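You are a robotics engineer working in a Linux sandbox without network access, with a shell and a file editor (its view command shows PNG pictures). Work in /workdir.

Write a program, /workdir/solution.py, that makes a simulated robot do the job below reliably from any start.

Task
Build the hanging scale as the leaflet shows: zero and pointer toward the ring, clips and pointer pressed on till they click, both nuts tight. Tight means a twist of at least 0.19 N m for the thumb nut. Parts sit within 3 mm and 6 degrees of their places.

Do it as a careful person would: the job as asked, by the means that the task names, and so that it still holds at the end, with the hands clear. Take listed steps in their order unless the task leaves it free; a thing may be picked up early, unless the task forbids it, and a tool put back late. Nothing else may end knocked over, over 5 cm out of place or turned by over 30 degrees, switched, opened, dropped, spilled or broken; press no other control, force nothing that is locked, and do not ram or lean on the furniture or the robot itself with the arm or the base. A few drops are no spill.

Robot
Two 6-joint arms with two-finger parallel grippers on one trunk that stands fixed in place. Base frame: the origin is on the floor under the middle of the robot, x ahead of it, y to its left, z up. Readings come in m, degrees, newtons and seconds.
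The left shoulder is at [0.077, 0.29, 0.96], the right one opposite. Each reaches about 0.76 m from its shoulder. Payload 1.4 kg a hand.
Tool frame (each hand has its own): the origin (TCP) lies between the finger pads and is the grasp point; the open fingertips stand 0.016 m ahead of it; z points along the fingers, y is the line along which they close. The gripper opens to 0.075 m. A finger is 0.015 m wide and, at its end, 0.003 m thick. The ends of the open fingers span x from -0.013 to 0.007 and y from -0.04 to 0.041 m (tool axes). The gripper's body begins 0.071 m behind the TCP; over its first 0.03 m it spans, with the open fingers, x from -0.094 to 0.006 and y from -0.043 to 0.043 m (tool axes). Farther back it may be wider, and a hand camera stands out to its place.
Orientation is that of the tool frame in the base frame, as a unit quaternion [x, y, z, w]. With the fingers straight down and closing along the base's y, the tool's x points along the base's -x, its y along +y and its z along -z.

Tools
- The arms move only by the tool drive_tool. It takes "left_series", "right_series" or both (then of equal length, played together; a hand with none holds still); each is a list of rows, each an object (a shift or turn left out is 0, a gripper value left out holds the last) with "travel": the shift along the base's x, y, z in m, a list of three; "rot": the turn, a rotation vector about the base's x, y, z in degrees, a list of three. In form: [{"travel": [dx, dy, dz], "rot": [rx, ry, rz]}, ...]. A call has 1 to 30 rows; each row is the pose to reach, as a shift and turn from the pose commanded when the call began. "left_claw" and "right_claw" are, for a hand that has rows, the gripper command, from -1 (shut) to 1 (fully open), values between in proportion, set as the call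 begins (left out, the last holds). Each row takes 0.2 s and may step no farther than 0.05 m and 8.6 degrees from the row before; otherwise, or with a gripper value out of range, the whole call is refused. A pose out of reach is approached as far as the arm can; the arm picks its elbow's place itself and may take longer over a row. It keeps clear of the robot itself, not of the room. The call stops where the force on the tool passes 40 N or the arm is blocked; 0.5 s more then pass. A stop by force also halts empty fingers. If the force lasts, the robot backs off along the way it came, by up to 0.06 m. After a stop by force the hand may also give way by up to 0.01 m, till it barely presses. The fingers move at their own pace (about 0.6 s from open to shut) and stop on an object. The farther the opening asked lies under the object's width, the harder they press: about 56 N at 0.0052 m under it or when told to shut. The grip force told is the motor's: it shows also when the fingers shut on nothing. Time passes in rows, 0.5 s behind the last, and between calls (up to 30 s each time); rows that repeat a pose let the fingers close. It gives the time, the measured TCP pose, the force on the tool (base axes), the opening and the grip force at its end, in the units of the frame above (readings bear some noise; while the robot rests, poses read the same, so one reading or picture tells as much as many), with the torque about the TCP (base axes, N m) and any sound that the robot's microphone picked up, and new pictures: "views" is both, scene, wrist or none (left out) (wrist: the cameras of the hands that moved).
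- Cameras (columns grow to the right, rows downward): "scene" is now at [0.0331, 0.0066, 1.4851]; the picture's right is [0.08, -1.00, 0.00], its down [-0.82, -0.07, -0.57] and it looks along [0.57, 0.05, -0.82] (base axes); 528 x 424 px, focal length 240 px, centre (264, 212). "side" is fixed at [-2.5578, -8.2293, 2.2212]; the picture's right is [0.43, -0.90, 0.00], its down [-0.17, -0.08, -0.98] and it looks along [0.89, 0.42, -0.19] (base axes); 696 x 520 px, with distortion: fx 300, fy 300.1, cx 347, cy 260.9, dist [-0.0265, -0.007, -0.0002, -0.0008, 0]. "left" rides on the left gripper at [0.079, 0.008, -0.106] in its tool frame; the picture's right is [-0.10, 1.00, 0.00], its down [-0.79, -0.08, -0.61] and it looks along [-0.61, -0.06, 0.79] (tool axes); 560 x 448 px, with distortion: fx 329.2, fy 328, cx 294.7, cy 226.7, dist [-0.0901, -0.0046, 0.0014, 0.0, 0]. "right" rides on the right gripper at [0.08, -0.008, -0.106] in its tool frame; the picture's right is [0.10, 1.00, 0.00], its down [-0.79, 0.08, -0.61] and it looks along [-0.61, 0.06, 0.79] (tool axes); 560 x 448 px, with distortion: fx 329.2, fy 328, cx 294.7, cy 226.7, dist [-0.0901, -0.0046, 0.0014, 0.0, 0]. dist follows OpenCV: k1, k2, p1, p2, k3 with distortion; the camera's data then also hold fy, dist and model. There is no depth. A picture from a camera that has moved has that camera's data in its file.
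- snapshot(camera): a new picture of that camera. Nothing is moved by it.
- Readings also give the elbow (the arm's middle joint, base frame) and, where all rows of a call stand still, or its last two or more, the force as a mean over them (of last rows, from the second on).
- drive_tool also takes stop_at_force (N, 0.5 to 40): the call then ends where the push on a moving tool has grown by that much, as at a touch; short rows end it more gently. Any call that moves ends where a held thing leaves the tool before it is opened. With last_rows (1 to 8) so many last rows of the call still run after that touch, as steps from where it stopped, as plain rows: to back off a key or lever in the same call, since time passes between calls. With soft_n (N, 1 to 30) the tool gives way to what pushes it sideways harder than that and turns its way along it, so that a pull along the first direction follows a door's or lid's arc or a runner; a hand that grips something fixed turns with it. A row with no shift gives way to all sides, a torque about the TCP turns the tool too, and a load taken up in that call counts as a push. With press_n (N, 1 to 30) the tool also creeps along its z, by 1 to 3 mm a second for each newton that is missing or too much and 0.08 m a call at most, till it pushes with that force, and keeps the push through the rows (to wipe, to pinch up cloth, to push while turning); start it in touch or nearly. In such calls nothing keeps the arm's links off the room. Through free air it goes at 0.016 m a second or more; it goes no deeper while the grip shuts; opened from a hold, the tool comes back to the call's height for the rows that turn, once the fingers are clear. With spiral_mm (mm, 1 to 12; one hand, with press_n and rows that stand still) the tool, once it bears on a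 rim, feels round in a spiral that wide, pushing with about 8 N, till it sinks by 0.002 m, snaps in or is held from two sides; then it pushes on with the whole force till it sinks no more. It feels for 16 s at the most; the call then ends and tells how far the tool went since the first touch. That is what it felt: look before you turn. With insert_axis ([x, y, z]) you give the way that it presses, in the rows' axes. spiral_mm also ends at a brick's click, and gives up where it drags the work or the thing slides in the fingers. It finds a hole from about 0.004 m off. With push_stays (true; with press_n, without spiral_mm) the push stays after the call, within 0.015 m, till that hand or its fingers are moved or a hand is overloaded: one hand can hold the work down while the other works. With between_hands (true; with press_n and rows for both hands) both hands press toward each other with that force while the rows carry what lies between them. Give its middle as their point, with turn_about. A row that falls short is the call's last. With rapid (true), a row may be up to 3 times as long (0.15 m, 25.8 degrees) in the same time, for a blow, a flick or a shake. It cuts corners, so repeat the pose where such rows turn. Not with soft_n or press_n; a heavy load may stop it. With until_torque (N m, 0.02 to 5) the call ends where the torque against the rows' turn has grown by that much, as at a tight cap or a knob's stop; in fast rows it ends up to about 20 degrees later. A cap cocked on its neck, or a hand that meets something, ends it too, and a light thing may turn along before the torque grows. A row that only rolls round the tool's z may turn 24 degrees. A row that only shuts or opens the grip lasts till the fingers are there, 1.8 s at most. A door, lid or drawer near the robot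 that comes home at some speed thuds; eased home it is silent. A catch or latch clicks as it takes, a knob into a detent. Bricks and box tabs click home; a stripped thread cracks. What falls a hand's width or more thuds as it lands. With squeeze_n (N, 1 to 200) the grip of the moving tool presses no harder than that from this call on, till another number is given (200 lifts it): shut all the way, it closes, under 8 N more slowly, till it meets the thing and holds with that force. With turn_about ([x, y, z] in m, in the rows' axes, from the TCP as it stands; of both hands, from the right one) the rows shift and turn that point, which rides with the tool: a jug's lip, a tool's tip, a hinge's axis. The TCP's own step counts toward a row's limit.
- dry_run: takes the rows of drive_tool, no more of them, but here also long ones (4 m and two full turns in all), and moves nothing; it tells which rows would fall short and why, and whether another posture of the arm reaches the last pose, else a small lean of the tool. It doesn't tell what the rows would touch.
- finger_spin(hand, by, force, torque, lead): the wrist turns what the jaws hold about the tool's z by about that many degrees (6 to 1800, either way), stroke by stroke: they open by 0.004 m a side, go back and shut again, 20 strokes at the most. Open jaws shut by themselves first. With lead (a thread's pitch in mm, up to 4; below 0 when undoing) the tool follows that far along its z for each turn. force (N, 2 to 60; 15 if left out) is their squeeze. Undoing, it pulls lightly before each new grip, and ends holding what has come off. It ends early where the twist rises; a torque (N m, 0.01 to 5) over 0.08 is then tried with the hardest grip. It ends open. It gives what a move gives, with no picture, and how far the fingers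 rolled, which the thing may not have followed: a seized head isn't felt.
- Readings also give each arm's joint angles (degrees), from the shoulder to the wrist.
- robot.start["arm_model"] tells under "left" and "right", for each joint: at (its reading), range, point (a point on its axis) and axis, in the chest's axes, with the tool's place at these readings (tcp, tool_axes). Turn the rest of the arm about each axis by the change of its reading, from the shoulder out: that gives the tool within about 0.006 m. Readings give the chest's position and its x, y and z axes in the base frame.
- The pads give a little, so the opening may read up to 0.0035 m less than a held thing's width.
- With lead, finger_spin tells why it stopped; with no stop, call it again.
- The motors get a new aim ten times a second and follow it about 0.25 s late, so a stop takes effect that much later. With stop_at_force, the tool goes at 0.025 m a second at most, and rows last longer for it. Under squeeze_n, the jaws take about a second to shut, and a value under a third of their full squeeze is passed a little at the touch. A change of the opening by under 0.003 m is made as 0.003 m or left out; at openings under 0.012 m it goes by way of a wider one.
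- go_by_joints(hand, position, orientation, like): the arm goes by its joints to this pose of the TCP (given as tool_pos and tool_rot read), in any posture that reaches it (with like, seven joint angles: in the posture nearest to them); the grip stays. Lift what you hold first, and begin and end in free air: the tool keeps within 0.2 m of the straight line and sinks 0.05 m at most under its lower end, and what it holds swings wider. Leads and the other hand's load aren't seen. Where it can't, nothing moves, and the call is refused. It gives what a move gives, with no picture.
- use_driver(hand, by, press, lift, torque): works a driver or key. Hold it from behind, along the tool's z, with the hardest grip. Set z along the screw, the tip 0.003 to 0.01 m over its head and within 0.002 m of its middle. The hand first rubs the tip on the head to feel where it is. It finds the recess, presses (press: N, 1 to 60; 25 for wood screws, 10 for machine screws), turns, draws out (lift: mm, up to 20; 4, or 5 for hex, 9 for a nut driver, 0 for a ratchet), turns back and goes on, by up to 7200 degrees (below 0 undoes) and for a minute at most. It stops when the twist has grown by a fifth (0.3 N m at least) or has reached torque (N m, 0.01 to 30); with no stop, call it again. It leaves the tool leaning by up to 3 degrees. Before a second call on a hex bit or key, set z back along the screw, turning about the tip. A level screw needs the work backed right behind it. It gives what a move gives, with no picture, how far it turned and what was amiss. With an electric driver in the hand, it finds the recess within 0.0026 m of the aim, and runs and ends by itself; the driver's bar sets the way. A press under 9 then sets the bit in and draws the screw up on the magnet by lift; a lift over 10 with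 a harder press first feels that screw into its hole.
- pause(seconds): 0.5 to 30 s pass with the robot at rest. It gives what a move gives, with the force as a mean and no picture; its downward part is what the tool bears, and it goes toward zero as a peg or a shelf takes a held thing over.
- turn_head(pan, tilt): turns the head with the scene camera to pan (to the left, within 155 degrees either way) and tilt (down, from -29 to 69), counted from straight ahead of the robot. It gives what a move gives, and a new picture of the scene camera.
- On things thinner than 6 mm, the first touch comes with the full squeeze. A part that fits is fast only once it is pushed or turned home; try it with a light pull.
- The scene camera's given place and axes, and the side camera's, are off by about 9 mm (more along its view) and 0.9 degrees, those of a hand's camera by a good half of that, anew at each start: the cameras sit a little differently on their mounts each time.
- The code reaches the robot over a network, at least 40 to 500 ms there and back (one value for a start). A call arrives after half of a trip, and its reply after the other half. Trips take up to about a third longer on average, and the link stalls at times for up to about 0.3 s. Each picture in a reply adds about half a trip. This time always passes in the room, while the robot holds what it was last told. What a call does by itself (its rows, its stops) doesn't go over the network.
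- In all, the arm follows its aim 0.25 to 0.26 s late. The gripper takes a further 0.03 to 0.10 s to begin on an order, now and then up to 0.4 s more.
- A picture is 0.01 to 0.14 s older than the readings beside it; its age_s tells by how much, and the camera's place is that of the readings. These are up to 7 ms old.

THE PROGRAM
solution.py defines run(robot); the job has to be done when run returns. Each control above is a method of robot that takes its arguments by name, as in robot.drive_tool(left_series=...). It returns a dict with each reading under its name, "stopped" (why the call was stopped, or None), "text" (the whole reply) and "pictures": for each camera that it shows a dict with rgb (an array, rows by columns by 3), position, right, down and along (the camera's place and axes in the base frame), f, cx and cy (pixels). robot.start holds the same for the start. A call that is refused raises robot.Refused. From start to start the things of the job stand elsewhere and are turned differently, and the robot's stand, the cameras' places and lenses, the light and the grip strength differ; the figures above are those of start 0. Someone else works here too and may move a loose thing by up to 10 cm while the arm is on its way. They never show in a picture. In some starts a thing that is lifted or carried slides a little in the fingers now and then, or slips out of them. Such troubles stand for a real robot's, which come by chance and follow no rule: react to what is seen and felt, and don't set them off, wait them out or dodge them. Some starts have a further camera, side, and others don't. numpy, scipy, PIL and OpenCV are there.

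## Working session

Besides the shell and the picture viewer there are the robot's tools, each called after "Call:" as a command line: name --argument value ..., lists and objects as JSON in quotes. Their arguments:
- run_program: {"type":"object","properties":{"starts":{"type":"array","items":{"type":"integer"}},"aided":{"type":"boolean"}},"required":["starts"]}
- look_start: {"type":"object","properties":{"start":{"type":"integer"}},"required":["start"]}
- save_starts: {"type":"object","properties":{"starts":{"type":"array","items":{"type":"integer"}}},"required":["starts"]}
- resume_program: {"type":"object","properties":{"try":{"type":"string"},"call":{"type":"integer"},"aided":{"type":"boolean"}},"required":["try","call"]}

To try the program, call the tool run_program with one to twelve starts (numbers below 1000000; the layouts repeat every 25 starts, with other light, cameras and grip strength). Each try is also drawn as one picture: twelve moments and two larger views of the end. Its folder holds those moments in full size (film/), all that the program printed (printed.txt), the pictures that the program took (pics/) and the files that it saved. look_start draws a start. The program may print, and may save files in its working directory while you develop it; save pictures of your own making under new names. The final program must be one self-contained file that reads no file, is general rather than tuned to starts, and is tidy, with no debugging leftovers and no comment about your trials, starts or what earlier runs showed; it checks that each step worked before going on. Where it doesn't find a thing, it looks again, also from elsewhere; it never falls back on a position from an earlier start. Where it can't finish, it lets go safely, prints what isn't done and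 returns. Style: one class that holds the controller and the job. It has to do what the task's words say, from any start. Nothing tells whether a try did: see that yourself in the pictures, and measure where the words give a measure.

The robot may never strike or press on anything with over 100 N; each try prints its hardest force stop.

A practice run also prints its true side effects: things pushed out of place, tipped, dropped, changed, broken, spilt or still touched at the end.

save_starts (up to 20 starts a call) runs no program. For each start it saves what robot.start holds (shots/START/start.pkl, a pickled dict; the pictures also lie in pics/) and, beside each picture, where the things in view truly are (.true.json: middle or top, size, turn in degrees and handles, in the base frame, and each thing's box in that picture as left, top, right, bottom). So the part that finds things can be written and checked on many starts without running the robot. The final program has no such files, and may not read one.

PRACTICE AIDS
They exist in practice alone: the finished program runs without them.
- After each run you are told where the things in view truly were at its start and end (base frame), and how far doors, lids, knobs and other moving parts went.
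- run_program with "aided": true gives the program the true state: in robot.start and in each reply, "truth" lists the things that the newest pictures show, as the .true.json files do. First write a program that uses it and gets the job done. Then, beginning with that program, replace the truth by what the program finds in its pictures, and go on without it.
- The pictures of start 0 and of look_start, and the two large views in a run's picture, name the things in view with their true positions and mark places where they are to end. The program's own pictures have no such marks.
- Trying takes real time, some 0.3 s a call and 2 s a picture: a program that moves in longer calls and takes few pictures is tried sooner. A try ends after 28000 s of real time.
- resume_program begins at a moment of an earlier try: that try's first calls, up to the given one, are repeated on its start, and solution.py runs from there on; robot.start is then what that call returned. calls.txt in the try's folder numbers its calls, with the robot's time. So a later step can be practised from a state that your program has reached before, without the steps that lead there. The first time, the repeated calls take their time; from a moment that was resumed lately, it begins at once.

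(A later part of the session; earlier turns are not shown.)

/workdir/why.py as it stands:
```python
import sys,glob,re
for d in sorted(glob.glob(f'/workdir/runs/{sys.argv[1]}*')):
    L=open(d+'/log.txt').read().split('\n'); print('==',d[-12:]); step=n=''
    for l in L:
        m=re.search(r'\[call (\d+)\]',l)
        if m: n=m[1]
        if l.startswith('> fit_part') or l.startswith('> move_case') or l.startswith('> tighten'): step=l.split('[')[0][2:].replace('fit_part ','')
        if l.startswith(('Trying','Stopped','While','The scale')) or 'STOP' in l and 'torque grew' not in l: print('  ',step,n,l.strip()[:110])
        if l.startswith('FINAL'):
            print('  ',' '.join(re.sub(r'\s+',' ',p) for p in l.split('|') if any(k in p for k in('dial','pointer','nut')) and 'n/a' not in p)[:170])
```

```bash
cd /workdir && sed -n '1,125p' src/p2.py | cut -c1-200; sed -n '/def seek_case/,/def place_case/p' src/p7.py
```

```text
# ---------------------------------------------------------------- the parts (mm; z up from their foot, y to the ring)

def crossbar():
    return [box(-41, 41, -5, 5, 0, 6, 'steel'), box(-9, 9, -9, 9, 0, 6.5, 'steel'), hole(0, 0, 6.5, 3.2),
            tube(-34, 0, 6, 15.5, 2, 'steel'), tube(34, 0, 6, 15.5, 2, 'steel')]


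def both_sides(make):
    return make(-1) + make(1)


SHAPES = {
    'case': [tube(0, 0, 0, 4.1, 85.3, 'blue'), tube(0, 0, 4.1, 23.2, 2.1, 'steel'),
             tube(0, 0, 4.1, 45.8, 85.3, 'blue', 81.7, (-84.5, 85.4)), tube(0, 0, 4.1, 45.8, 85.3, 'blue', 81.7, (94.6, 264.5)),
             tube(0, 52, 4.1, 16.2, 2.5, 'steel'), tube(0, -48, 4.1, 16.2, 2.5, 'steel')] + both_sides(lambda k: [
                 box(k * 84, k * 118, -12.3, 12.3, 39.6, 45.2, 'blue'), tube(k * 106, 0, 45.2, 64.4, 2.9, 'steel'),
                 tube(k * 58, 0, 4.1, 22, 5.7, 'steel'), tube(k * 58, 0, 22, 34.4, 2.9, 'steel'),
                 tube(k * 53.9, 53.9, 4.1, 41.8, 3.3, 'blue'), tube(k * 53.9, -53.9, 4.1, 41.8, 3.3, 'blue')]),
    'hook bar': crossbar() + [box(-4, 4, -52, 0, 0, 6, 'steel'), box(9.8, 16, 0, 69, 0, 6, 'steel'), box(8, 9.9, 9, 69, 0, 6, 'steel', False),
                              tube(0, -74, 1.2, 4.4, 17.4, 'steel', 11.7, (-135, 90))],
    'hanger': crossbar() + [box(-4, 4, 0, 51, 0, 6, 'steel'), tube(0, 68.1, 1, 6, 18.8, 'steel', 12)],
    'spring': [tube(0, 6.5, -33.7, 33.7, 6.55, 'black', lying=True)] + both_sides(
        lambda k: [tube(0, k * 50, 6.3, 6.5, 6.1, 'black', 4)]),
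    'pinion': [tube(0, 0, 0, 8.5, 7.7, 'brass'), tube(0, 0, 8.5, 52.3, 5.7, 'brass'), tube(0, 0, 52.3, 58.5, 2.6, 'brass')],
    'bridge': [box(-68, 68, -10, 10, 0, 5.5, 'zinc'), hole(0, 0, 5.5, 6.26), hole(-58, 0, 5.5, 3.1), hole(58, 0, 5.5, 3.1)],
    'clip': [tube(0, 0, 1, 10, 7.8, 'black'), tube(0, 0, 10, 11.8, 6.5, 'black'), tube(0, 0, 0, 1, 7.2, 'black'), hole(0, 0, 0, 3)],
    'dial': [tube(0, 0, 0, 2, 80.5, 'paper'), tube(0, 0, 1.98, 2.02, 78, 'red', 75.3), tube(0, 0, 2, 10.4, 13.5, 'black', 6.8),
             prism([(0, 61.5), (6.2, 76), (-6.2, 76)], 1.98, 2.02, 'red')],
    'pointer': [tube(0, 0, 0, 11.3, 7.8, 'red'), prism([(-3.6, 6), (3.6, 6), (0.8, 67), (-0.8, 67)], 0, 1.7, 'red'),
                prism([(-3.7, -6), (3.7, -6), (6.1, -24.9), (-6.1, -24.9)], 0, 1.7, 'red')],
    'cover': [tube(0, 0, 0, 26.4, 86.3, 'blue', 78), tube(0, 0, 26.4, 30, 83.3, 'blue', 76.8), tube(0, 0, 27.4, 27.5, 76.8, 'glass')]
    + both_sides(lambda k: [box(k * 84, k * 119, -12.2, 12.2, 0, 9.6, 'blue'), hole(k * 106, 0, 9.6, 3.35)]),
    'nut': [tube(0, 0, 0.6, 21.8, 5.7, 'brass'), tube(0, 0, 21.8, 32.2, 12.55, 'brass'), tube(0, 0, 32.2, 33, 11.7, 'brass'),
            hole(0, 0, 0, 3.3)],
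    'cradle': [box(-129, 129, -80, 80, 0, 18, 'wood')] + both_sides(lambda k: [
        tube(k * x, j * y, 18, z, 6, 'wood') for j in (-1, 1) for x, y, z in ((65, 65, 41), (101, 19, 62))]),
    'board': [box(-130, 130, -55, 55, 0, 8, 'wood'), box(-4, 4, 8, 48, 8, 17, 'wood'), box(-89, -81, 8, 48, 8, 17, 'wood'),
              tube(50, -27, 8, 18, 2, 'steel'), tube(105, -27, 8, 18, 2, 'steel')],
}
SITE = [tube(0, 0, 0, 50, 105, 'blue'), box(-135, 135, -25, 25, 0, 70, 'blue'), box(-25, 25, -150, 150, 0, 20, 'blue')]
POINTS = {kind: corners(solids) for kind, solids in SHAPES.items()}
MIDDLE = {kind: (p.min(0) + p.max(0)) / 2 for kind, p in POINTS.items()}
KIT = {'board': 1, 'pinion': 1, 'cover': 1, 'dial': 1, 'hook bar': 1, 'hanger': 1, 'bridge': 1, 'spring': 2, 'pointer': 1,
       'nut': 2, 'clip': 2}
CRADLE, RIM = 18 * MM, 76 * MM  # the heights of the cradle, and of the cover's rim in the case
PEG = np.array([105, 27, 8]) * MM  # where the pinion stands on the board
ROUND = {'pinion': (0, 90), 'clip': (0, 180, 90), 'nut': (0, 180, 90, 71.5)}  # with the tilts at which they come to rest
CLICKING = ('clip', 'pointer')
SMALL = ('clip', 'nut')  # these fit between the fingers however they lie
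BULKY = ('board', 'dial', 'cover')  # these seldom show whole in a close view
PLAYING = ('hook bar', 'hanger', 'spring', 'dial', 'pointer')  # these have play in their seats
TWO_WAYS = ('spring', 'bridge', 'cover')

# Where each part sits in the case.
SEATS = {kind: [frame(np.array(p) * MM) for p in places] for kind, places in {
    'hook bar': [(0, -48, 4)], 'hanger': [(0, 52, 4)], 'spring': [(-34, 2, 6), (34, 2, 6)],
    'pinion': [(0, 0, 4)], 'bridge': [(0, 0, 22)], 'clip': [(-58, 0, 28), (58, 0, 28)], 'dial': [(0, 0, 42)],
    'pointer': [(0, 0, 58)], 'cover': [(0, 0, 46)], 'nut': [(-106, 0, 61.3), (106, 0, 61.3)]}.items()}
# The heights in the case at which a part's foot meets what it goes over.
GATES = {'hook bar': [17.5], 'hanger': [17.5], 'spring': [15], 'pinion': [24], 'bridge': [57, 35.5], 'clip': [35.5],
         'dial': [57], 'pointer': [64], 'nut': [66]}
ORDER = [(kind, i) for kind, seats in SEATS.items() for i in range(len(seats))]

# Where each part can be pinched: x, y, z, heading of the closing line, width, reach of the tips past that point, cost.
BAR = [(x, 0, 3.5, 90, 10, 2.5, abs(x) / 24) for x in (-27, -23, 23, 27)]
PINCHES = {
    'case': [(83.5 * np.cos(a * DEG), 83.5 * np.sin(a * DEG), 37, a, 3.7, 12, 0)
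             for q in range(0, 360, 90) for a in (q + 22, q + 29, q + 62, q + 72)],
    'hook bar': BAR + [(12.4, y, 3.5, 0, 7.5, 2.5, np.hypot(y, 12) / 20) for y in (18, 26, 40, 58)]
    + [(0, -y, 3.5, 0, 8, 2.5, y / 20) for y in (18, 23, 45)],
    'hanger': BAR + [(0, y, 3.5, 0, 8, 2.5, y / 20) for y in (18, 42)],
    'spring': [(0, y, 6.5, 0, 13, 4.5, abs(y) / 20) for y in (-22, 0, 22)],
    'pinion': [(0, 0, 42, 0, 11.4, 9, 0), (0, 0, 40, 0, 11.4, 4, 1)],
    'bridge': [(x, 0, 3.2, 90, 20, 2.2, abs(x) / 25) for x in (-50, -20, 0, 20, 50)],
    'clip': [(0, 0, 5.6, 0, 15.2, 4, 0), (0, 0, 6.7, 0, 15.2, 2.5, 0.5), (0, 0, 4.5, 0, 15.2, 2.5, 0.7)],
    'dial': [(0, 0, 6.8, a, 26, 3.3, 1.5 * (abs(a - 90) > 45)) for a in np.arange(22.5, 180, 45)],
    'pointer': [(0, 0, 6.8, a, 15.6, 3.6, abs(a) / 90) for a in range(-90, 90, 15)],
    'cover': [(x, 0, 5, 90, 24.4, 4, 3 * (abs(x) > 105)) for x in (-108, -102, 102, 108)],
    'nut': [(0, 0, 27, 0, 25.4, 6, 0), (0, 0, 25.5, 0, 25.4, 3, 3)],
}
# Where else a fingertip can press on a part to draw it nearer.
HANDLES = {kind: [(r * np.cos(a), r * np.sin(a), 0) for a in np.radians(np.arange(0, 360, 20))] for kind, r in (('dial', 62), ('cover', 64))}
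EYES = np.array([(0, 50, 0), (0, -50, 0)]) * MM  # a spring rolls under a fingertip, unless that presses an eye flat


def middle(kind, T):
    return carry(T, MIDDLE[kind])


def rim_by(seat):
    """The place on the cover's rim that is next to a nut's seat."""
    return frame((-0.026 * np.sign(seat[0, 3]), 0, RIM - seat[2, 3])) @ seat


def close_range(kind):
    """The distance from which a part shows well."""
    return 0.19 + 0.45 * np.ptp(POINTS[kind], axis=0).max()


def flesh(solids):
    """Points that fill solids, some 7 mm apart."""
    p = np.vstack([(b + u * (b[:, None] - b)).reshape(-1, 3) for s in solids for b in s['blocks']
                   for u in np.linspace(0, 0.5, 2 + int(np.ptp(b, axis=0).max() / 0.016))])
    return p[np.unique(np.rint(p / 0.007), axis=0, return_index=True)[1]]


FLESH = {kind: flesh(SHAPES[kind]) for kind in PINCHES}


def footprint(kind, T):
    """Points that cover a part as seen from above."""
    p = carry(T, FLESH[kind])[:, :2]
    return p[np.unique(np.rint(p / 0.007), axis=0, return_index=True)[1]]


def trailed(kind, T, handle, step):
    """The pose of a part after a point of it is drawn along the bench by a short step."""
    p = carry(T, FLESH[kind]) - handle
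    angle = -np.cross(p.mean(0), step)[2] / (p[:, :2] ** 2).sum(1).mean() * (0.25 if kind == 'spring' else 1)
    return frame(handle + step) @ turn('z', np.degrees(angle)) @ frame(-handle) @ T


def propped(kind, T, ground):
    """The pose in which a part would lean on what lies under it."""
    def seek_case(self):
        """Looks for the case about where it was, from above, and then from elsewhere."""
        for distance in (0.3, 0.36, 0.4, 0.33, 0.3, 0.27, 0.35):
            view = self.glance(middle('case', self.case['T']), distance)
            if view and self.place_case(view):
                self.views = []
                return
        raise RuntimeError('the case is lost from sight')

    def place_case(self, view):
```

```bash
cd /workdir && ls runs/070_start214/pics | sed -n '/68[0-9]\|69[0-9]/p' | head -30; cat ov.py | head -30; grep -h "RELEASE dial" runs/06[3-7]_*/log.txt runs/070_*/log.txt | sed 's/  */ /g' | cut -c1-100
```

```text
681_right.json
681_right.png
685_right.json
685_right.png
689_right.json
689_right.png
691_right.json
691_right.png
696_right.json
696_right.png
698_right.json
698_right.png
# ov.py RUN cols size n[:kind[:half]] ...  -> v/a.png : pictures of a run with the fitted (yellow) and other (magenta..) outlines
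import sys
exec(open('/workdir/off.py').read())
def shot(run,n):
    d=glob.glob(f'/workdir/runs/{run}*')[0]; S=pickle.load(open(d+'/shots.pkl','rb')); m=min(S,key=lambda x:abs(x['n']-n)); n=m['n']
    fs=sorted(glob.glob(d+'/pics/*.png')); fs=[f for f in fs if not os.path.basename(f).startswith('000')]
    fs.sort(key=lambda f:int(os.path.basename(f).split('_')[0])); cand=[f for f in fs if int(os.path.basename(f).split('_')[0])==n]
    fs=[f for f in fs]; f=fs[len(fs)-len(S)+[x['n'] for x in S].index(n)] if len(fs)>=len(S) else fs[[x['n'] for x in S].index(n)]
    j=json.load(open(f[:-4]+'.json')); j['rgb']=cv2.imread(f)[...,::-1]; v=make_view(j); v.update(m); v['fingers']=finger_solids(m['hand'],m['opening']); return v
if __name__=='__main__':
    run,cols,size=sys.argv[1],int(sys.argv[2]),int(sys.argv[3]); ims=[]
    for a in sys.argv[4:]:
        a=a.split(':'); v=shot(run,int(a[0])); s=blank(); s.mount={v['hand']:v['mount']}
        best={}
        for k,T,sh in v['fits']:
            if sh>=best.get(k,(0,0))[1]-1e-9: best[k]=(T,sh)
        items=[(k,T) for k,(T,sh) in best.items()]
        if len(a)>1 and a[1]: items=[i for i in items if i[0]==a[1]]+[i for i in items if i[0]!=a[1]] if a[1]!='-' else []
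        if 'case' in best and items:
            C=[T for k,T,h,se in v['poses'] if k=='case'][0]; items+=[(k,best['case'][0]@inv(C)@T) for k,T,h,se in v['poses'] if se]
        if len(a)>2: im=draw(s,v,items,size=size,centre=(float(a[3]),float(a[4])) if len(a)>3 else project(v,carry(inv(v['mount']),TIP)),half=int(a[2]),gamma=1.6)
        else: im=draw(s,v,items,size=size,centre=(280,224),half=280,gamma=1.6)
        cv2.putText(im,a[0],(4,14),0,.5,(0,255,255)); ims.append(im)
    sheet(ims,cols)
RELEASE dial #665 est [-0.1 -1.4 -0.2] true [ 0. -1.4 -0.5 1. 0. ]
RELEASE dial #597 est [-0.7 -1.4 -0.7] true [-0.7 -1.2 -0.5 0. 0. ]
RELEASE dial #755 est [ 0.5 -0.5 0.4] true [ 1. -0.3 -0.5 1. 0. ]
RELEASE dial #653 est [-0.1 -1.2 0.8] true [-0.5 -0.9 -0.5 1. 0. ]
RELEASE dial #544 est [1. 0.8 0.5] true [ 0.5 0.9 -0.5 1. 0. ]
RELEASE dial #800 est [ 0. -1.1 -0.1] true [ 0.5 -0.9 -0.5 -1. 0. ]
RELEASE dial #698 est [ 0.1 -0.9 0.4] true [-0.5 -0.9 -0.5 0. 0. ]
RELEASE dial #524 est [-0.2 -1.6 0.2] true [ 0.2 -2.2 -0.5 0. 0. ]
RELEASE dial #533 est [0.2 0.1 0.2] true [ 0. 0. -0.5 -1. 0. ]
RELEASE dial #604 est [-0.4 -1.1 0. ] true [-0.3 -1.4 -0.5 0. 0. ]
RELEASE dial #562 est [-1.2 -0.4 -0.1] true [-0.9 -0.5 -0.5 1. 0. ]
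RELEASE dial #443 est [-0.5 -1. -0.4] true [-0.1 -2.2 -0.5 0. 0. ]
RELEASE dial #589 est [ 0.8 1. -0. ] true [ 0.5 0.9 -0.5 1. 0. ]
RELEASE dial #612 est [-0.1 0.1 0.3] true [ 0. 0. -0.5 -1. 0. ]
RELEASE dial #520 est [ 0.9 2.1 -1.9] true [1.4 1.4 1.5 1. 2. ]
RELEASE dial #565 est [ 0.6 -0.6 -0.1] true [ 1.4 -1.4 -0.5 0. 0. ]
RELEASE dial #577 est [-0.3 0.7 1. ] true [-1.4 0. -0.5 1. 0. ]
RELEASE dial #513 est [-0.4 -1.3 0. ] true [ 0.1 -2.2 -0.5 0. 0. ]
RELEASE dial #531 est [-1.5 -0.2 -0.6] true [-0.9 0.5 -0.5 -1. 0. ]
RELEASE dial #548 est [-1. -0.9 -0.3] true [-0.5 -0.9 -0.5 1. 0. ]
RELEASE dial #494 est [-0.7 -0.6 0.3] true [-1. -0.2 -0.5 0. 0. ]
RELEASE dial #628 est [-0.7 0.4 -1.2] true [-1. 0.3 -0.5 0. 0. ]
RELEASE dial #682 est [ 0.5 -0.4 0.4] true [ 0.9 0.5 -0.5 1. 0. ]
RELEASE dial #526 est [-1.7 0.4 -0. ] true [-1.7 1. -0.5 0. 0. ]
RELEASE dial #567 est [-1.2 0.7 0.4] true [-1.2 0.7 -0.5 0. 0. ]
RELEASE dial #686 est [-0. -0.8 -0.8] true [-0.3 -1. -0.5 0. 0. ]
RELEASE dial #524 est [ 0.9 -0.9 -0.4] true [ 1.4 -0.4 -0.5 -1. 0. ]
RELEASE dial #529 est [-1.3 -0.6 -0.7] true [-0.7 -0.7 -0.5 0. 0. ]
RELEASE dial #586 est [0.5 1. 0.5] true [ 0.9 0.5 -0.5 0. 0. ]
RELEASE dial #583 est [-0.3 -1.6 -0.1] true [-0.3 -1.4 -0.5 1. 0. ]
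RELEASE dial #678 est [ 0.4 -1. -0.4] true [-0. -1.4 -0.5 0. 0. ]
RELEASE dial #569 est [-1.5 0.1 0.5] true [-1.4 0. -0.5 0. 0. ]
RELEASE dial #744 est [-0.6 -0.8 -0.6] true [-0.9 -0.5 -0.5 0. 0. ]
RELEASE dial #638 est [-1.1 -0.8 0.4] true [-1. -1.7 -0.5 0. 0. ]
RELEASE dial #516 est [-0.9 0.4 0.2] true [-1.4 0.4 -0.5 1. 0. ]
RELEASE dial #498 est [-1.2 -0.6 -0.1] true [-2.1 -0.7 -0.5 1. 0. ]
RELEASE dial #662 est [-0.1 -0.2 0.5] true [ 0.3 -1. -0.5 0. 0. ]
RELEASE dial #507 est [ 0.4 1. -0.1] true [ 1. 1.7 -0.5 0. 0. ]
RELEASE dial #450 est [-1.1 0.4 -0.3] true [-0.9 -0.5 -0.5 0. 0. ]
RELEASE dial #516 est [-0.9 -1.1 -1.4] true [-1. -1.7 -0.5 0. 0. ]
RELEASE dial #638 est [-0.1 -1.6 -0.4] true [ 0.5 -1.9 -0.5 -1. 0. ]
RELEASE dial #602 est [ 1. 0.2 -0.1] true [ 1. -0.2 -0.5 0. 0. ]
RELEASE dial #962 est [ 0.1 -0.9 0.7] true [ 0.5 -0.9 0.5 -1. 0. ]
RELEASE dial #563 est [0.1 1.1 0.1] true [-0.3 1. -0.5 1. 0. ]
RELEASE dial #537 est [-1.7 0.5 0.1] true [-1.7 1. -0.5 0. 0. ]
RELEASE dial #575 est [ 0.3 0.3 -0.3] true [ 0. 0. -0.5 0. 0. ]
RELEASE dial #731 est [-1.1 0.1 -0.6] true [ 0. 0. -0.5 0. 0. ]
RELEASE dial #514 est [ 1.2 0. -0.1] true [ 2.2 -0.1 -0.5 0. 0. ]
RELEASE dial #853 est [ 0.5 2. -1.7] true [ 0.9 1.8 1.5 -2. 2. ]
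RELEASE dial #485 est [-0.3 -1.3 -0.2] true [-0.4 -1.4 -0.5 0. 0. ]
RELEASE dial #495 est [-1.5 -0.9 0.8] true [-1.7 -1. -0.5 1. 0. ]
RELEASE dial #522 est [-0. -1.5 0.3] true [-0.1 -2.2 -0.5 1. 0. ]
RELEASE dial #556 est [-1.8 0.5 0.7] true [-1.7 1. -0.5 0. 0. ]
RELEASE dial #778 est [ 1.5 -0.6 0.3] true [ 1.7 -1. -0.5 0. 0. ]
RELEASE dial #725 est [ 0. -0.5 -0.1] true [ 1. -1. -0.5 0. 0. ]
RELEASE dial #576 est [ 0.1 1.6 -0.7] true [ 0. 2. -0.5 -1. 0. ]
RELEASE dial #575 est [-0.3 -1.3 0.1] true [ 0.7 -1.2 -0.5 0. 0. ]
RELEASE dial #625 est [-0.6 -1.1 0.3] true [-0.4 -1.4 -0.5 1. 0. ]
RELEASE dial #572 est [0.9 0.1 1.2] true [ 1. 0. -0.5 0. 0. ]
RELEASE dial #501 est [-0.3 1.1 -0.8] true [ 0. 1.4 -0.5 -1. 0. ]
RELEASE dial #583 est [-0.3 0.1 -0.5] true [ 0. 0. -0.5 -1. 0. ]
RELEASE dial #604 est [-0.7 -1.1 -0.7] true [-0.5 -0.9 -0.5 0. 0. ]
RELEASE dial #516 est [-0.8 1.9 0.5] true [-0.3 1.4 1.5 0. 2. ]
RELEASE dial #507 est [ 0.3 2.2 -0.7] true [ 0. 2. 1.5 -1. 2. ]
RELEASE dial #746 est None true [-1.3 1.8 1.5 -1. 2. ]
RELEASE dial #628 est [0.8 0.1 1.1] true [ 0.5 0.9 -0.5 1. 0. ]
```

```bash
cd /workdir && for f in $(grep -l "RELEASE dial.*true.* 1\.5 .* 2\. \]" runs/0[5-7]*/log.txt); do echo == $f; awk '/> insert dial/{f=1} f' $f | grep -E "RELEASE|Trying|Stopped|built" | sed 's/  */ /g' | cut -c1-110; done; for r in 063 064 065 066 067; do python why.py $r | grep -E "^ +dial" | cut -c1-110; done
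```

```text
== runs/056_start147/log.txt
RELEASE dial #605 est [-1.2 -1.8 0.4] true [-0.3 -1.4 1.5 0. 2. ]
RELEASE pointer #651 est [-1.4 -1. -0. ] true [-0.7 0.9 -1. 0. 0. ]
RELEASE cover #699 est [0. 0. 0.] true [0.8 0.5 0. 1. 0. ]
RELEASE nut #831 est [0. 0. 0.] true [-0.3 -1.6 0.2 -0. 0. ]
RELEASE nut #949 est [0. 0. 0.] true [ 0. -0.2 0. -0. 0. ]
RELEASE nut #1005 est [0. 0. 0.] true [-0. 0.2 0.2 -0. 0. ]
RELEASE nut #1129 est [0. 0. 0.] true [-0.3 0.8 0. 0. 0. ]
The scale is built.
== runs/064_start154/log.txt
RELEASE dial #520 est [ 0.9 2.1 -1.9] true [1.4 1.4 1.5 1. 2. ]
RELEASE pointer #660 est [-1.3 1.9 0.6] true [-0. 0.2 -1. 1. 0. ]
Trying again: the cover does not go on.
RELEASE cover #896 est [0. 0. 0.] true [1.4 0. 0. 0. 0. ]
RELEASE nut #951 est [0. 0. 0.] true [-0.1 -0.4 0.2 -0. 0. ]
RELEASE nut #1100 est [0. 0. 0.] true [ 1. 0.2 0. -0. 0. ]
RELEASE nut #1194 est [0. 0. 0.] true [ 0.1 -0.5 0.2 -0. 0. ]
RELEASE nut #1322 est [0. 0. 0.] true [ 0. -0.9 0. -0. 0. ]
The scale is built.
== runs/067_start193/log.txt
RELEASE dial #853 est [ 0.5 2. -1.7] true [ 0.9 1.8 1.5 -2. 2. ]
RELEASE pointer #1011 est [0.4 0.9 0.7] true [ 0.5 1.4 -1. 1. 0. ]
Trying again: the cover does not go on.
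RELEASE cover #1235 est [0. 0. 0.] true [-0.5 -0.9 0. 0. 0. ]
RELEASE nut #1309 est [0. 0. 0.] true [-0.9 -0.5 0.2 -0. 0. ]
RELEASE nut #1432 est [0. 0. 0.] true [ 0.4 0.7 0. -0. 0. ]
RELEASE nut #1496 est [0. 0. 0.] true [ 0. 0.2 0.2 -0. 0. ]
RELEASE nut #1630 est [0. 0. 0.] true [ 0. 0.2 0. -0. 0. ]
The scale is built.
== runs/070_start212/log.txt
RELEASE dial #516 est [-0.8 1.9 0.5] true [-0.3 1.4 1.5 0. 2. ]
Trying again: the pointer does not go on.
RELEASE pointer #842 est [-0.9 1.9 -0.1] true [-0.5 1.5 -1. 0. 0. ]
RELEASE cover #897 est [0. 0. 0.] true [-0.5 -0.9 0. 0. 0. ]
RELEASE nut #933 est [0. 0. 0.] true [ 0.2 0.6 0.2 -0. 0. ]
RELEASE nut #1093 est [0. 0. 0.] true [0.5 1.1 0. 0. 0. ]
RELEASE nut #1150 est [0. 0. 0.] true [ 0.8 -0.7 0.2 -0. 0. ]
RELEASE nut #1278 est [0. 0. 0.] true [-0. -0.2 0. 0. 0. ]
The scale is built.
== runs/070_start213/log.txt
RELEASE dial #507 est [ 0.3 2.2 -0.7] true [ 0. 2. 1.5 -1. 2. ]
Trying again: the pointer does not go on.
RELEASE pointer #790 est [0.9 0.5 2.3] true [-0.6 1. -1. 1. 1. ]
RELEASE cover #931 est [0. 0. 0.] true [-1. 0. 0. 1. 0.]
RELEASE nut #979 est [0. 0. 0.] true [-0. 0. 0.2 -0. 0. ]
RELEASE nut #1105 est [0. 0. 0.] true [-0. 0.1 0. 0. 0. ]
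RELEASE nut #1172 est [0. 0. 0.] true [ 0. -1.1 0.2 -0. 0. ]
RELEASE nut #1296 est [0. 0. 0.] true [ 0.1 -0.3 -0. 0. 0. ]
The scale is built.
== runs/070_start214/log.txt
RELEASE dial #746 est None true [-1.3 1.8 1.5 -1. 2. ]
Stopped, as the case is lost from sight. Not fitted: dial, pointer, cover, nut, nut
    dial [ 0. 0. -0.5 1. 0. ]   pointer [ 0.2 1.7 -1. 0. 0. ]   nut [-0.2 0.1 -5.8 -0. 0. ]   nut [ 0.1 1.3 -5
    dial [ 1.3 -0.6 -0.5 0. 0. ]   pointer [-0.3 0.2 -1. 2. 0. ]   nut [-0.4 -0.9 -5.8 0. 0. ]   nut [-0.5 0.6
    dial [ 0. 0. -0.5 0. 0. ]   pointer [-0.1 0. -1. -1. 0. ]   nut [ 0. -0.6 -5.8 0. 0. ]   nut [-0.4 -0.3 -5
    dial [-0.8 0.6 -0.5 1. 0. ]   pointer [ 0. 1.2 -1. 1. 0. ]   nut [-0.3 -0.1 -5.8 0. 0. ]   nut [ 0. 1.5 -5
    dial [ 1. -0.3 -0.5 0. 0. ]   pointer [ 0.4 0.8 -1. 0. 0. ]   nut [ 0.3 -0.1 -5.8 -0. 0. ]   nut [ 0.3 -1.
   dial 0  518 Trying again: the case has moved.
   dial 0  738 STOP 739 drive_tool stopped in row 30 (right hand): the held thing left the tool; the commanded
   dial 0  738 Trying again: the arm met something on its way, or lost its load.
    dial [ 0. 0. -0.5 -1. 0. ]   pointer [-0.1 0.6 -1. 0. 0. ]   nut [ 0.1 -0.3 -5.8 -0. 0. ]   nut [-0.1 0.3 
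    dial [ 0. 0. -0.5 0. 0. ]   pointer [ 0.2 1. -1. 0. 0. ]   nut [ 0.9 0.7 -5.8 -0. 0. ]   nut [ 0.5 -0.6 -5
    dial [-0.9 -0.5 -0.5 0. 0. ]   pointer [-0.4 1. -1. 0. 0. ]   nut [-0.3 0.3 -5.8 0. 0. ]   nut [-0.5 -0.8 
   dial 0  490 STOP 529 drive_tool stopped in row 5 (left hand): it sank and bears again, or is held from two 
    dial [ 0. 0. -0.5 -1. 0. ]   pointer [-0.3 1. -1. -1. 0. ]   nut [-250.2 -7. -64.8 0. 90. ]   nut [-462.2 
    dial [ 0.4 -0.9 -0.5 0. 0. ]   pointer [ 0.2 1.4 -1. 0. 0. ]   nut [ 0.4 -0.3 -5.8 -0. 0. ]   nut [ 0.4 0.
    dial [-0.7 -0.7 -0.5 0. 0. ]   pointer [ 0. 0.2 -1. 0. 0. ]   nut [ 0.6 0.7 -5.8 -0. 0. ]   nut [ 0.8 -0.7
    dial [ 0. 0. -0.5 0. 0. ]   pointer [-0.5 0.9 -1. 0. 0. ]   nut [-0.6 -0.4 -5.8 -0. 0. ]   nut [-0.3 0.8 -
    dial [-0.3 -1. -0.5 1. 0. ]   pointer [-0.9 1.1 -1. 0. 0. ]   nut [245. 372.1 -56.8 0. 90. ]   nut [144.3 
    dial [ 0. 0. -0.5 -1. 0. ]   pointer [ 0.8 0.8 -1. 0. 0. ]   nut [ 0.1 0.8 -5.8 -0. 0. ]   nut [-0.1 -0.8 
    dial [ 0.8 0.6 -0.5 0. 0. ]   pointer [ 0.1 0.4 -1. 1. 0. ]   nut [-0.2 -0.5 -5.8 -0. 0. ]   nut [ 0. -0.9
    dial [ 0.5 0.9 -0.5 3. 0. ]   pointer [-0.4 1. -1. 0. 0. ]   nut [ 0.3 -0.9 -5.8 -0. 0. ]   nut [ 0.5 0.4 
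    dial [ 0. 0. -0.5 0. 0. ]   pointer [-0.5 1.2 -1. 0. 0. ]   nut [-0.4 -0. -5.8 0. 0. ]   nut [-0.4 -0.6 -5
    dial [ 72.1 -525.9 -42.5 -124. 0. ]   pointer [-110. -524.5 -58. -12. 0. ]   nut [171.5 107.8 -64.8 -0. 90
    dial [-0.5 -0.9 -0.5 0. 0. ]   pointer [-0.3 0.5 -1. 0. 0. ]   nut [ 0.5 -0.1 -5.8 -0. 0. ]   nut [ 0.4 -0
    dial [-1.4 -0.4 -0.5 0. 0. ]   pointer [-0.4 1. -1. 0. 0. ]   nut [-0.1 0.5 -5.8 0. 0. ]   nut [ 0.5 0.4 -
   dial 0  426 STOP 438 drive_tool stopped in row 1 (right hand): the held thing left the tool; the commanded 
   dial 0  426 Trying again: the hand met something, or lost its load.
    dial [-0.9 -0.4 -0.5 0. 0. ]   pointer [ 0.1 0.9 -1. 0. 0. ]   nut [ 0.4 1.1 -5.8 -0. 0. ]   nut [ 0.5 -0.
    dial [-0.9 0.5 -0.5 -1. 0. ]   pointer [ 0.5 1.4 -1. 1. 0. ]   nut [ 0.5 -0.1 -5.8 -0. 0. ]   nut [ 0.4 -0
    dial [ 0.7 0.7 -0.5 1. 0. ]   pointer [ 0. 0.9 -1. 1. 0. ]   nut [ 0.6 -0.3 -5.8 -0. 0. ]   nut [ 0.8 0.3 
    dial [-0.5 -0.8 -0.5 0. 0. ]   pointer [-0.3 0.6 -1. 0. 0. ]   nut [ 11.4 -184.2 -64.8 0. 90. ]   nut [ 15
    dial [-0.9 -0.4 -0.5 2. 0. ]   pointer [-0.1 0.5 -1. -1. 0. ]   nut [-0.6 -1.3 -5.8 0. 0. ]   nut [-0.3 0.
    dial [-0.7 1.2 -0.5 0. 0. ]   pointer [-0.5 1.8 -1. 0. 0. ]   nut [-0.2 -0.3 -5.8 0. 0. ]   nut [-0.5 1.5 
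    dial [373.2 82.2 -83.5 51. 0. ]   pointer [ 434.4 -216.8 -99. -157. 0. ]   nut [ -71.2 -88.1 -105.8 -0. 90
    dial [ 72.8 -577.8 -42.5 -43. 0. ]   pointer [-231.6 -522.9 -58. 164. 0. ]   nut [289.6 28. -64.8 0. 90. ]
    dial [ 0.6 -0.8 -0.5 -1. 0. ]   pointer [-0.3 -0.2 -1. -1. 0. ]   nut [-0.3 0.1 -5.8 -0. 0. ]   nut [ 0. -
    dial [ 0.1 -1.4 -0.5 0. 0. ]   pointer [-0.1 0.3 -1. 0. 0. ]   nut [-0.3 -0.3 -5.8 -0. 0. ]   nut [-0.4 -0
    dial [ 0. 0. -0.5 0. 0. ]   pointer [ 0.1 0.3 -1. 0. 0. ]   nut [-0.4 -1.1 -5.8 0. 0. ]   nut [-0.4 0.4 -5
    dial [ 0.5 -0.8 -0.5 1. 0. ]   pointer [ 0.6 0.6 -1. 0. 0. ]   nut [ 0.5 -1.1 -5.8 -0. 0. ]   nut [ 0.8 0.
    dial [ 0.8 -0.6 -0.5 -1. 0. ]   pointer [ 0.3 -0.2 -1. 0. 0. ]   nut [ 0.2 -1. -5.8 0. 0. ]   nut [ 0. -0.
    dial [-614.8 -26.2 -46.5 146. 0. ]   pointer [-613.5 155.8 -62. -102. 0. ]   nut [-148.2 137.5 -68.8 -0. 9
    dial [-0.8 -0.6 -0.5 -1. 0. ]   pointer [-0. 1.2 -1. -1. 0. ]   nut [-0. 1.5 -5.8 0. 0. ]   nut [-0.6 -0.6
    dial [-0.4 -0.9 -0.5 0. 0. ]   pointer [-0.1 0.9 -1. 1. 0. ]   nut [ 0.3 -0.8 -5.8 0. 0. ]   nut [-0.3 0.8
    dial [-0.8 -0.6 -0.5 2. 0. ]   pointer [ 0.3 1.2 -1. 0. 0. ]   nut [ 0.3 -0.8 -5.8 0. 0. ]   nut [ 0.3 -0.
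    dial [-0.7 -0.7 -0.5 1. 0. ]   pointer [ 0. 1.6 -1. 0. 0. ]   nut [-0.1 -0. -5.8 -0. 0. ]   nut [ 0.1 1.4 
    dial [ 0.3 -1. -0.5 0. 0. ]   pointer [-0.6 0.6 -1. 0. 0. ]   nut [-484.2 -216.1 -64.8 0. 90. ]   nut [-69
    dial [ 1.3 0.5 -0.5 0. 0. ]   pointer [ 0.7 0.9 -1. 0. 0. ]   nut [ 0.4 0.3 -5.8 -0. 0. ]   nut [ 0.9 0.2 
    dial [ 0. 0. -0.5 -1. 0. ]   pointer [ 0.3 0.6 -1. 0. 0. ]   nut [ 0.6 0.7 -5.8 -0. 0. ]   nut [ 0.8 -1. -
    dial [-0.4 -0.9 -0.5 0. 0. ]   pointer [-0.5 0. -1. 0. 0. ]   nut [-0.5 -0.7 -5.8 -0. 0. ]   nut [ 0.1 -0.
    dial [ 0. 0. -0.5 -1. 0. ]   pointer [ 0.8 1.4 -1. -1. 0. ]   nut [ 0.7 0.5 -5.8 -0. 0. ]   nut [ 0.3 -0.2
    dial [ 0.2 1. -0.5 -1. 0. ]   pointer [ 0.2 1.4 -1. 1. 0. ]   nut [ 0.5 0.3 -5.8 0. 0. ]   nut [-0.3 0.7 -
    dial [0. 0. 0.5 0. 0. ]   pointer [-0.1 0.5 -1. 1. 0. ]   nut [-0.1 -0.5 -5.8 -0. 0. ]   nut [-0.8 -0. -5.
    dial [-0.3 1. -0.5 1. 0. ]   pointer [-0. 0.8 -1. 1. 0. ]   nut [ 0.1 1.1 -5.8 -0. 0. ]   nut [-0.1 -1.1 -
    dial [-0.8 0.5 -0.5 0. 0. ]   pointer [-0.1 1.5 -1. 0. 0. ]   nut [ 0.5 1.1 -5.8 -0. 0. ]   nut [-0. -0.2 
    dial [ 1.1 0.9 -0.5 0. 0. ]   pointer [ 1.1 1.1 -1. 0. 0. ]   nut [-0.1 -0.2 -5.8 -0. 0. ]   nut [ 0.2 1.2
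    dial [-1. 0.1 -0.5 0. 0. ]   pointer [-0.5 1.3 -1. 1. 0. ]   nut [-0.1 -0.2 -5.8 0. 0. ]   nut [ 0.1 0.2 -
    dial [281.2 191. -42.5 33. 0. ]   pointer [ 246. -111.8 -58. -175. 0. ]   nut [262.2 -55.5 -66.8 0. 72. ] 
    dial [ 0.9 -0.4 -0.5 -1. 0. ]   pointer [ 0.3 0.9 -1. 0. 0. ]   nut [-0. -0.2 -5.8 -0. 0. ]   nut [-0.4 -0
    dial [ 0.4 0.9 -0.5 -2. 0. ]   pointer [-0.2 1.4 -1. 1. 0. ]   nut [-0.5 1.1 -5.8 -0. 0. ]   nut [ 0. 0.2 
    dial [-478.3 156.1 -51.5 -77. 0. ]   pointer [-352.4 347.5 -67. 6. 0. ]   nut [ 0.3 157.8 -75.8 0. 73. ]  
    dial [-0.3 -1.4 -0.5 0. 0. ]   pointer [-0.4 0.9 -1. 1. 0. ]   nut [ 0. -0.2 -5.8 0. 0. ]   nut [-0. 0.2 -
    dial [-0.8 -0.6 -0.5 0. 0. ]   pointer [-0.5 0.6 -1. 0. 0. ]   nut [-0.3 0.1 -5.8 -0. 0. ]   nut [ 0.3 -0.
    dial [-0.9 0.5 -0.5 1. 0. ]   pointer [-0.3 1.8 -1. 0. 0. ]   nut [-0.5 -0. -5.8 -0. 0. ]   nut [-0.4 0.5 
    dial [-0.4 -0.9 -0.5 0. 0. ]   pointer [ 0.3 0.9 -1. 1. 0. ]   nut [-0.5 -0.7 -5.8 -0. 0. ]   nut [ 0.1 -0
   dial 0  502 STOP 637 drive_tool stopped in row 5 (right hand): it sank and bears again, or is held from two
   dial 0  502 Trying again: the dial does not go on.
    dial [-0.9 0.4 -0.5 0. 0. ]   pointer [ 0.4 1.5 -1. 0. 0. ]   nut [ 0.5 0.6 -5.8 -0. 0. ]   nut [-0.2 0.4 
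```

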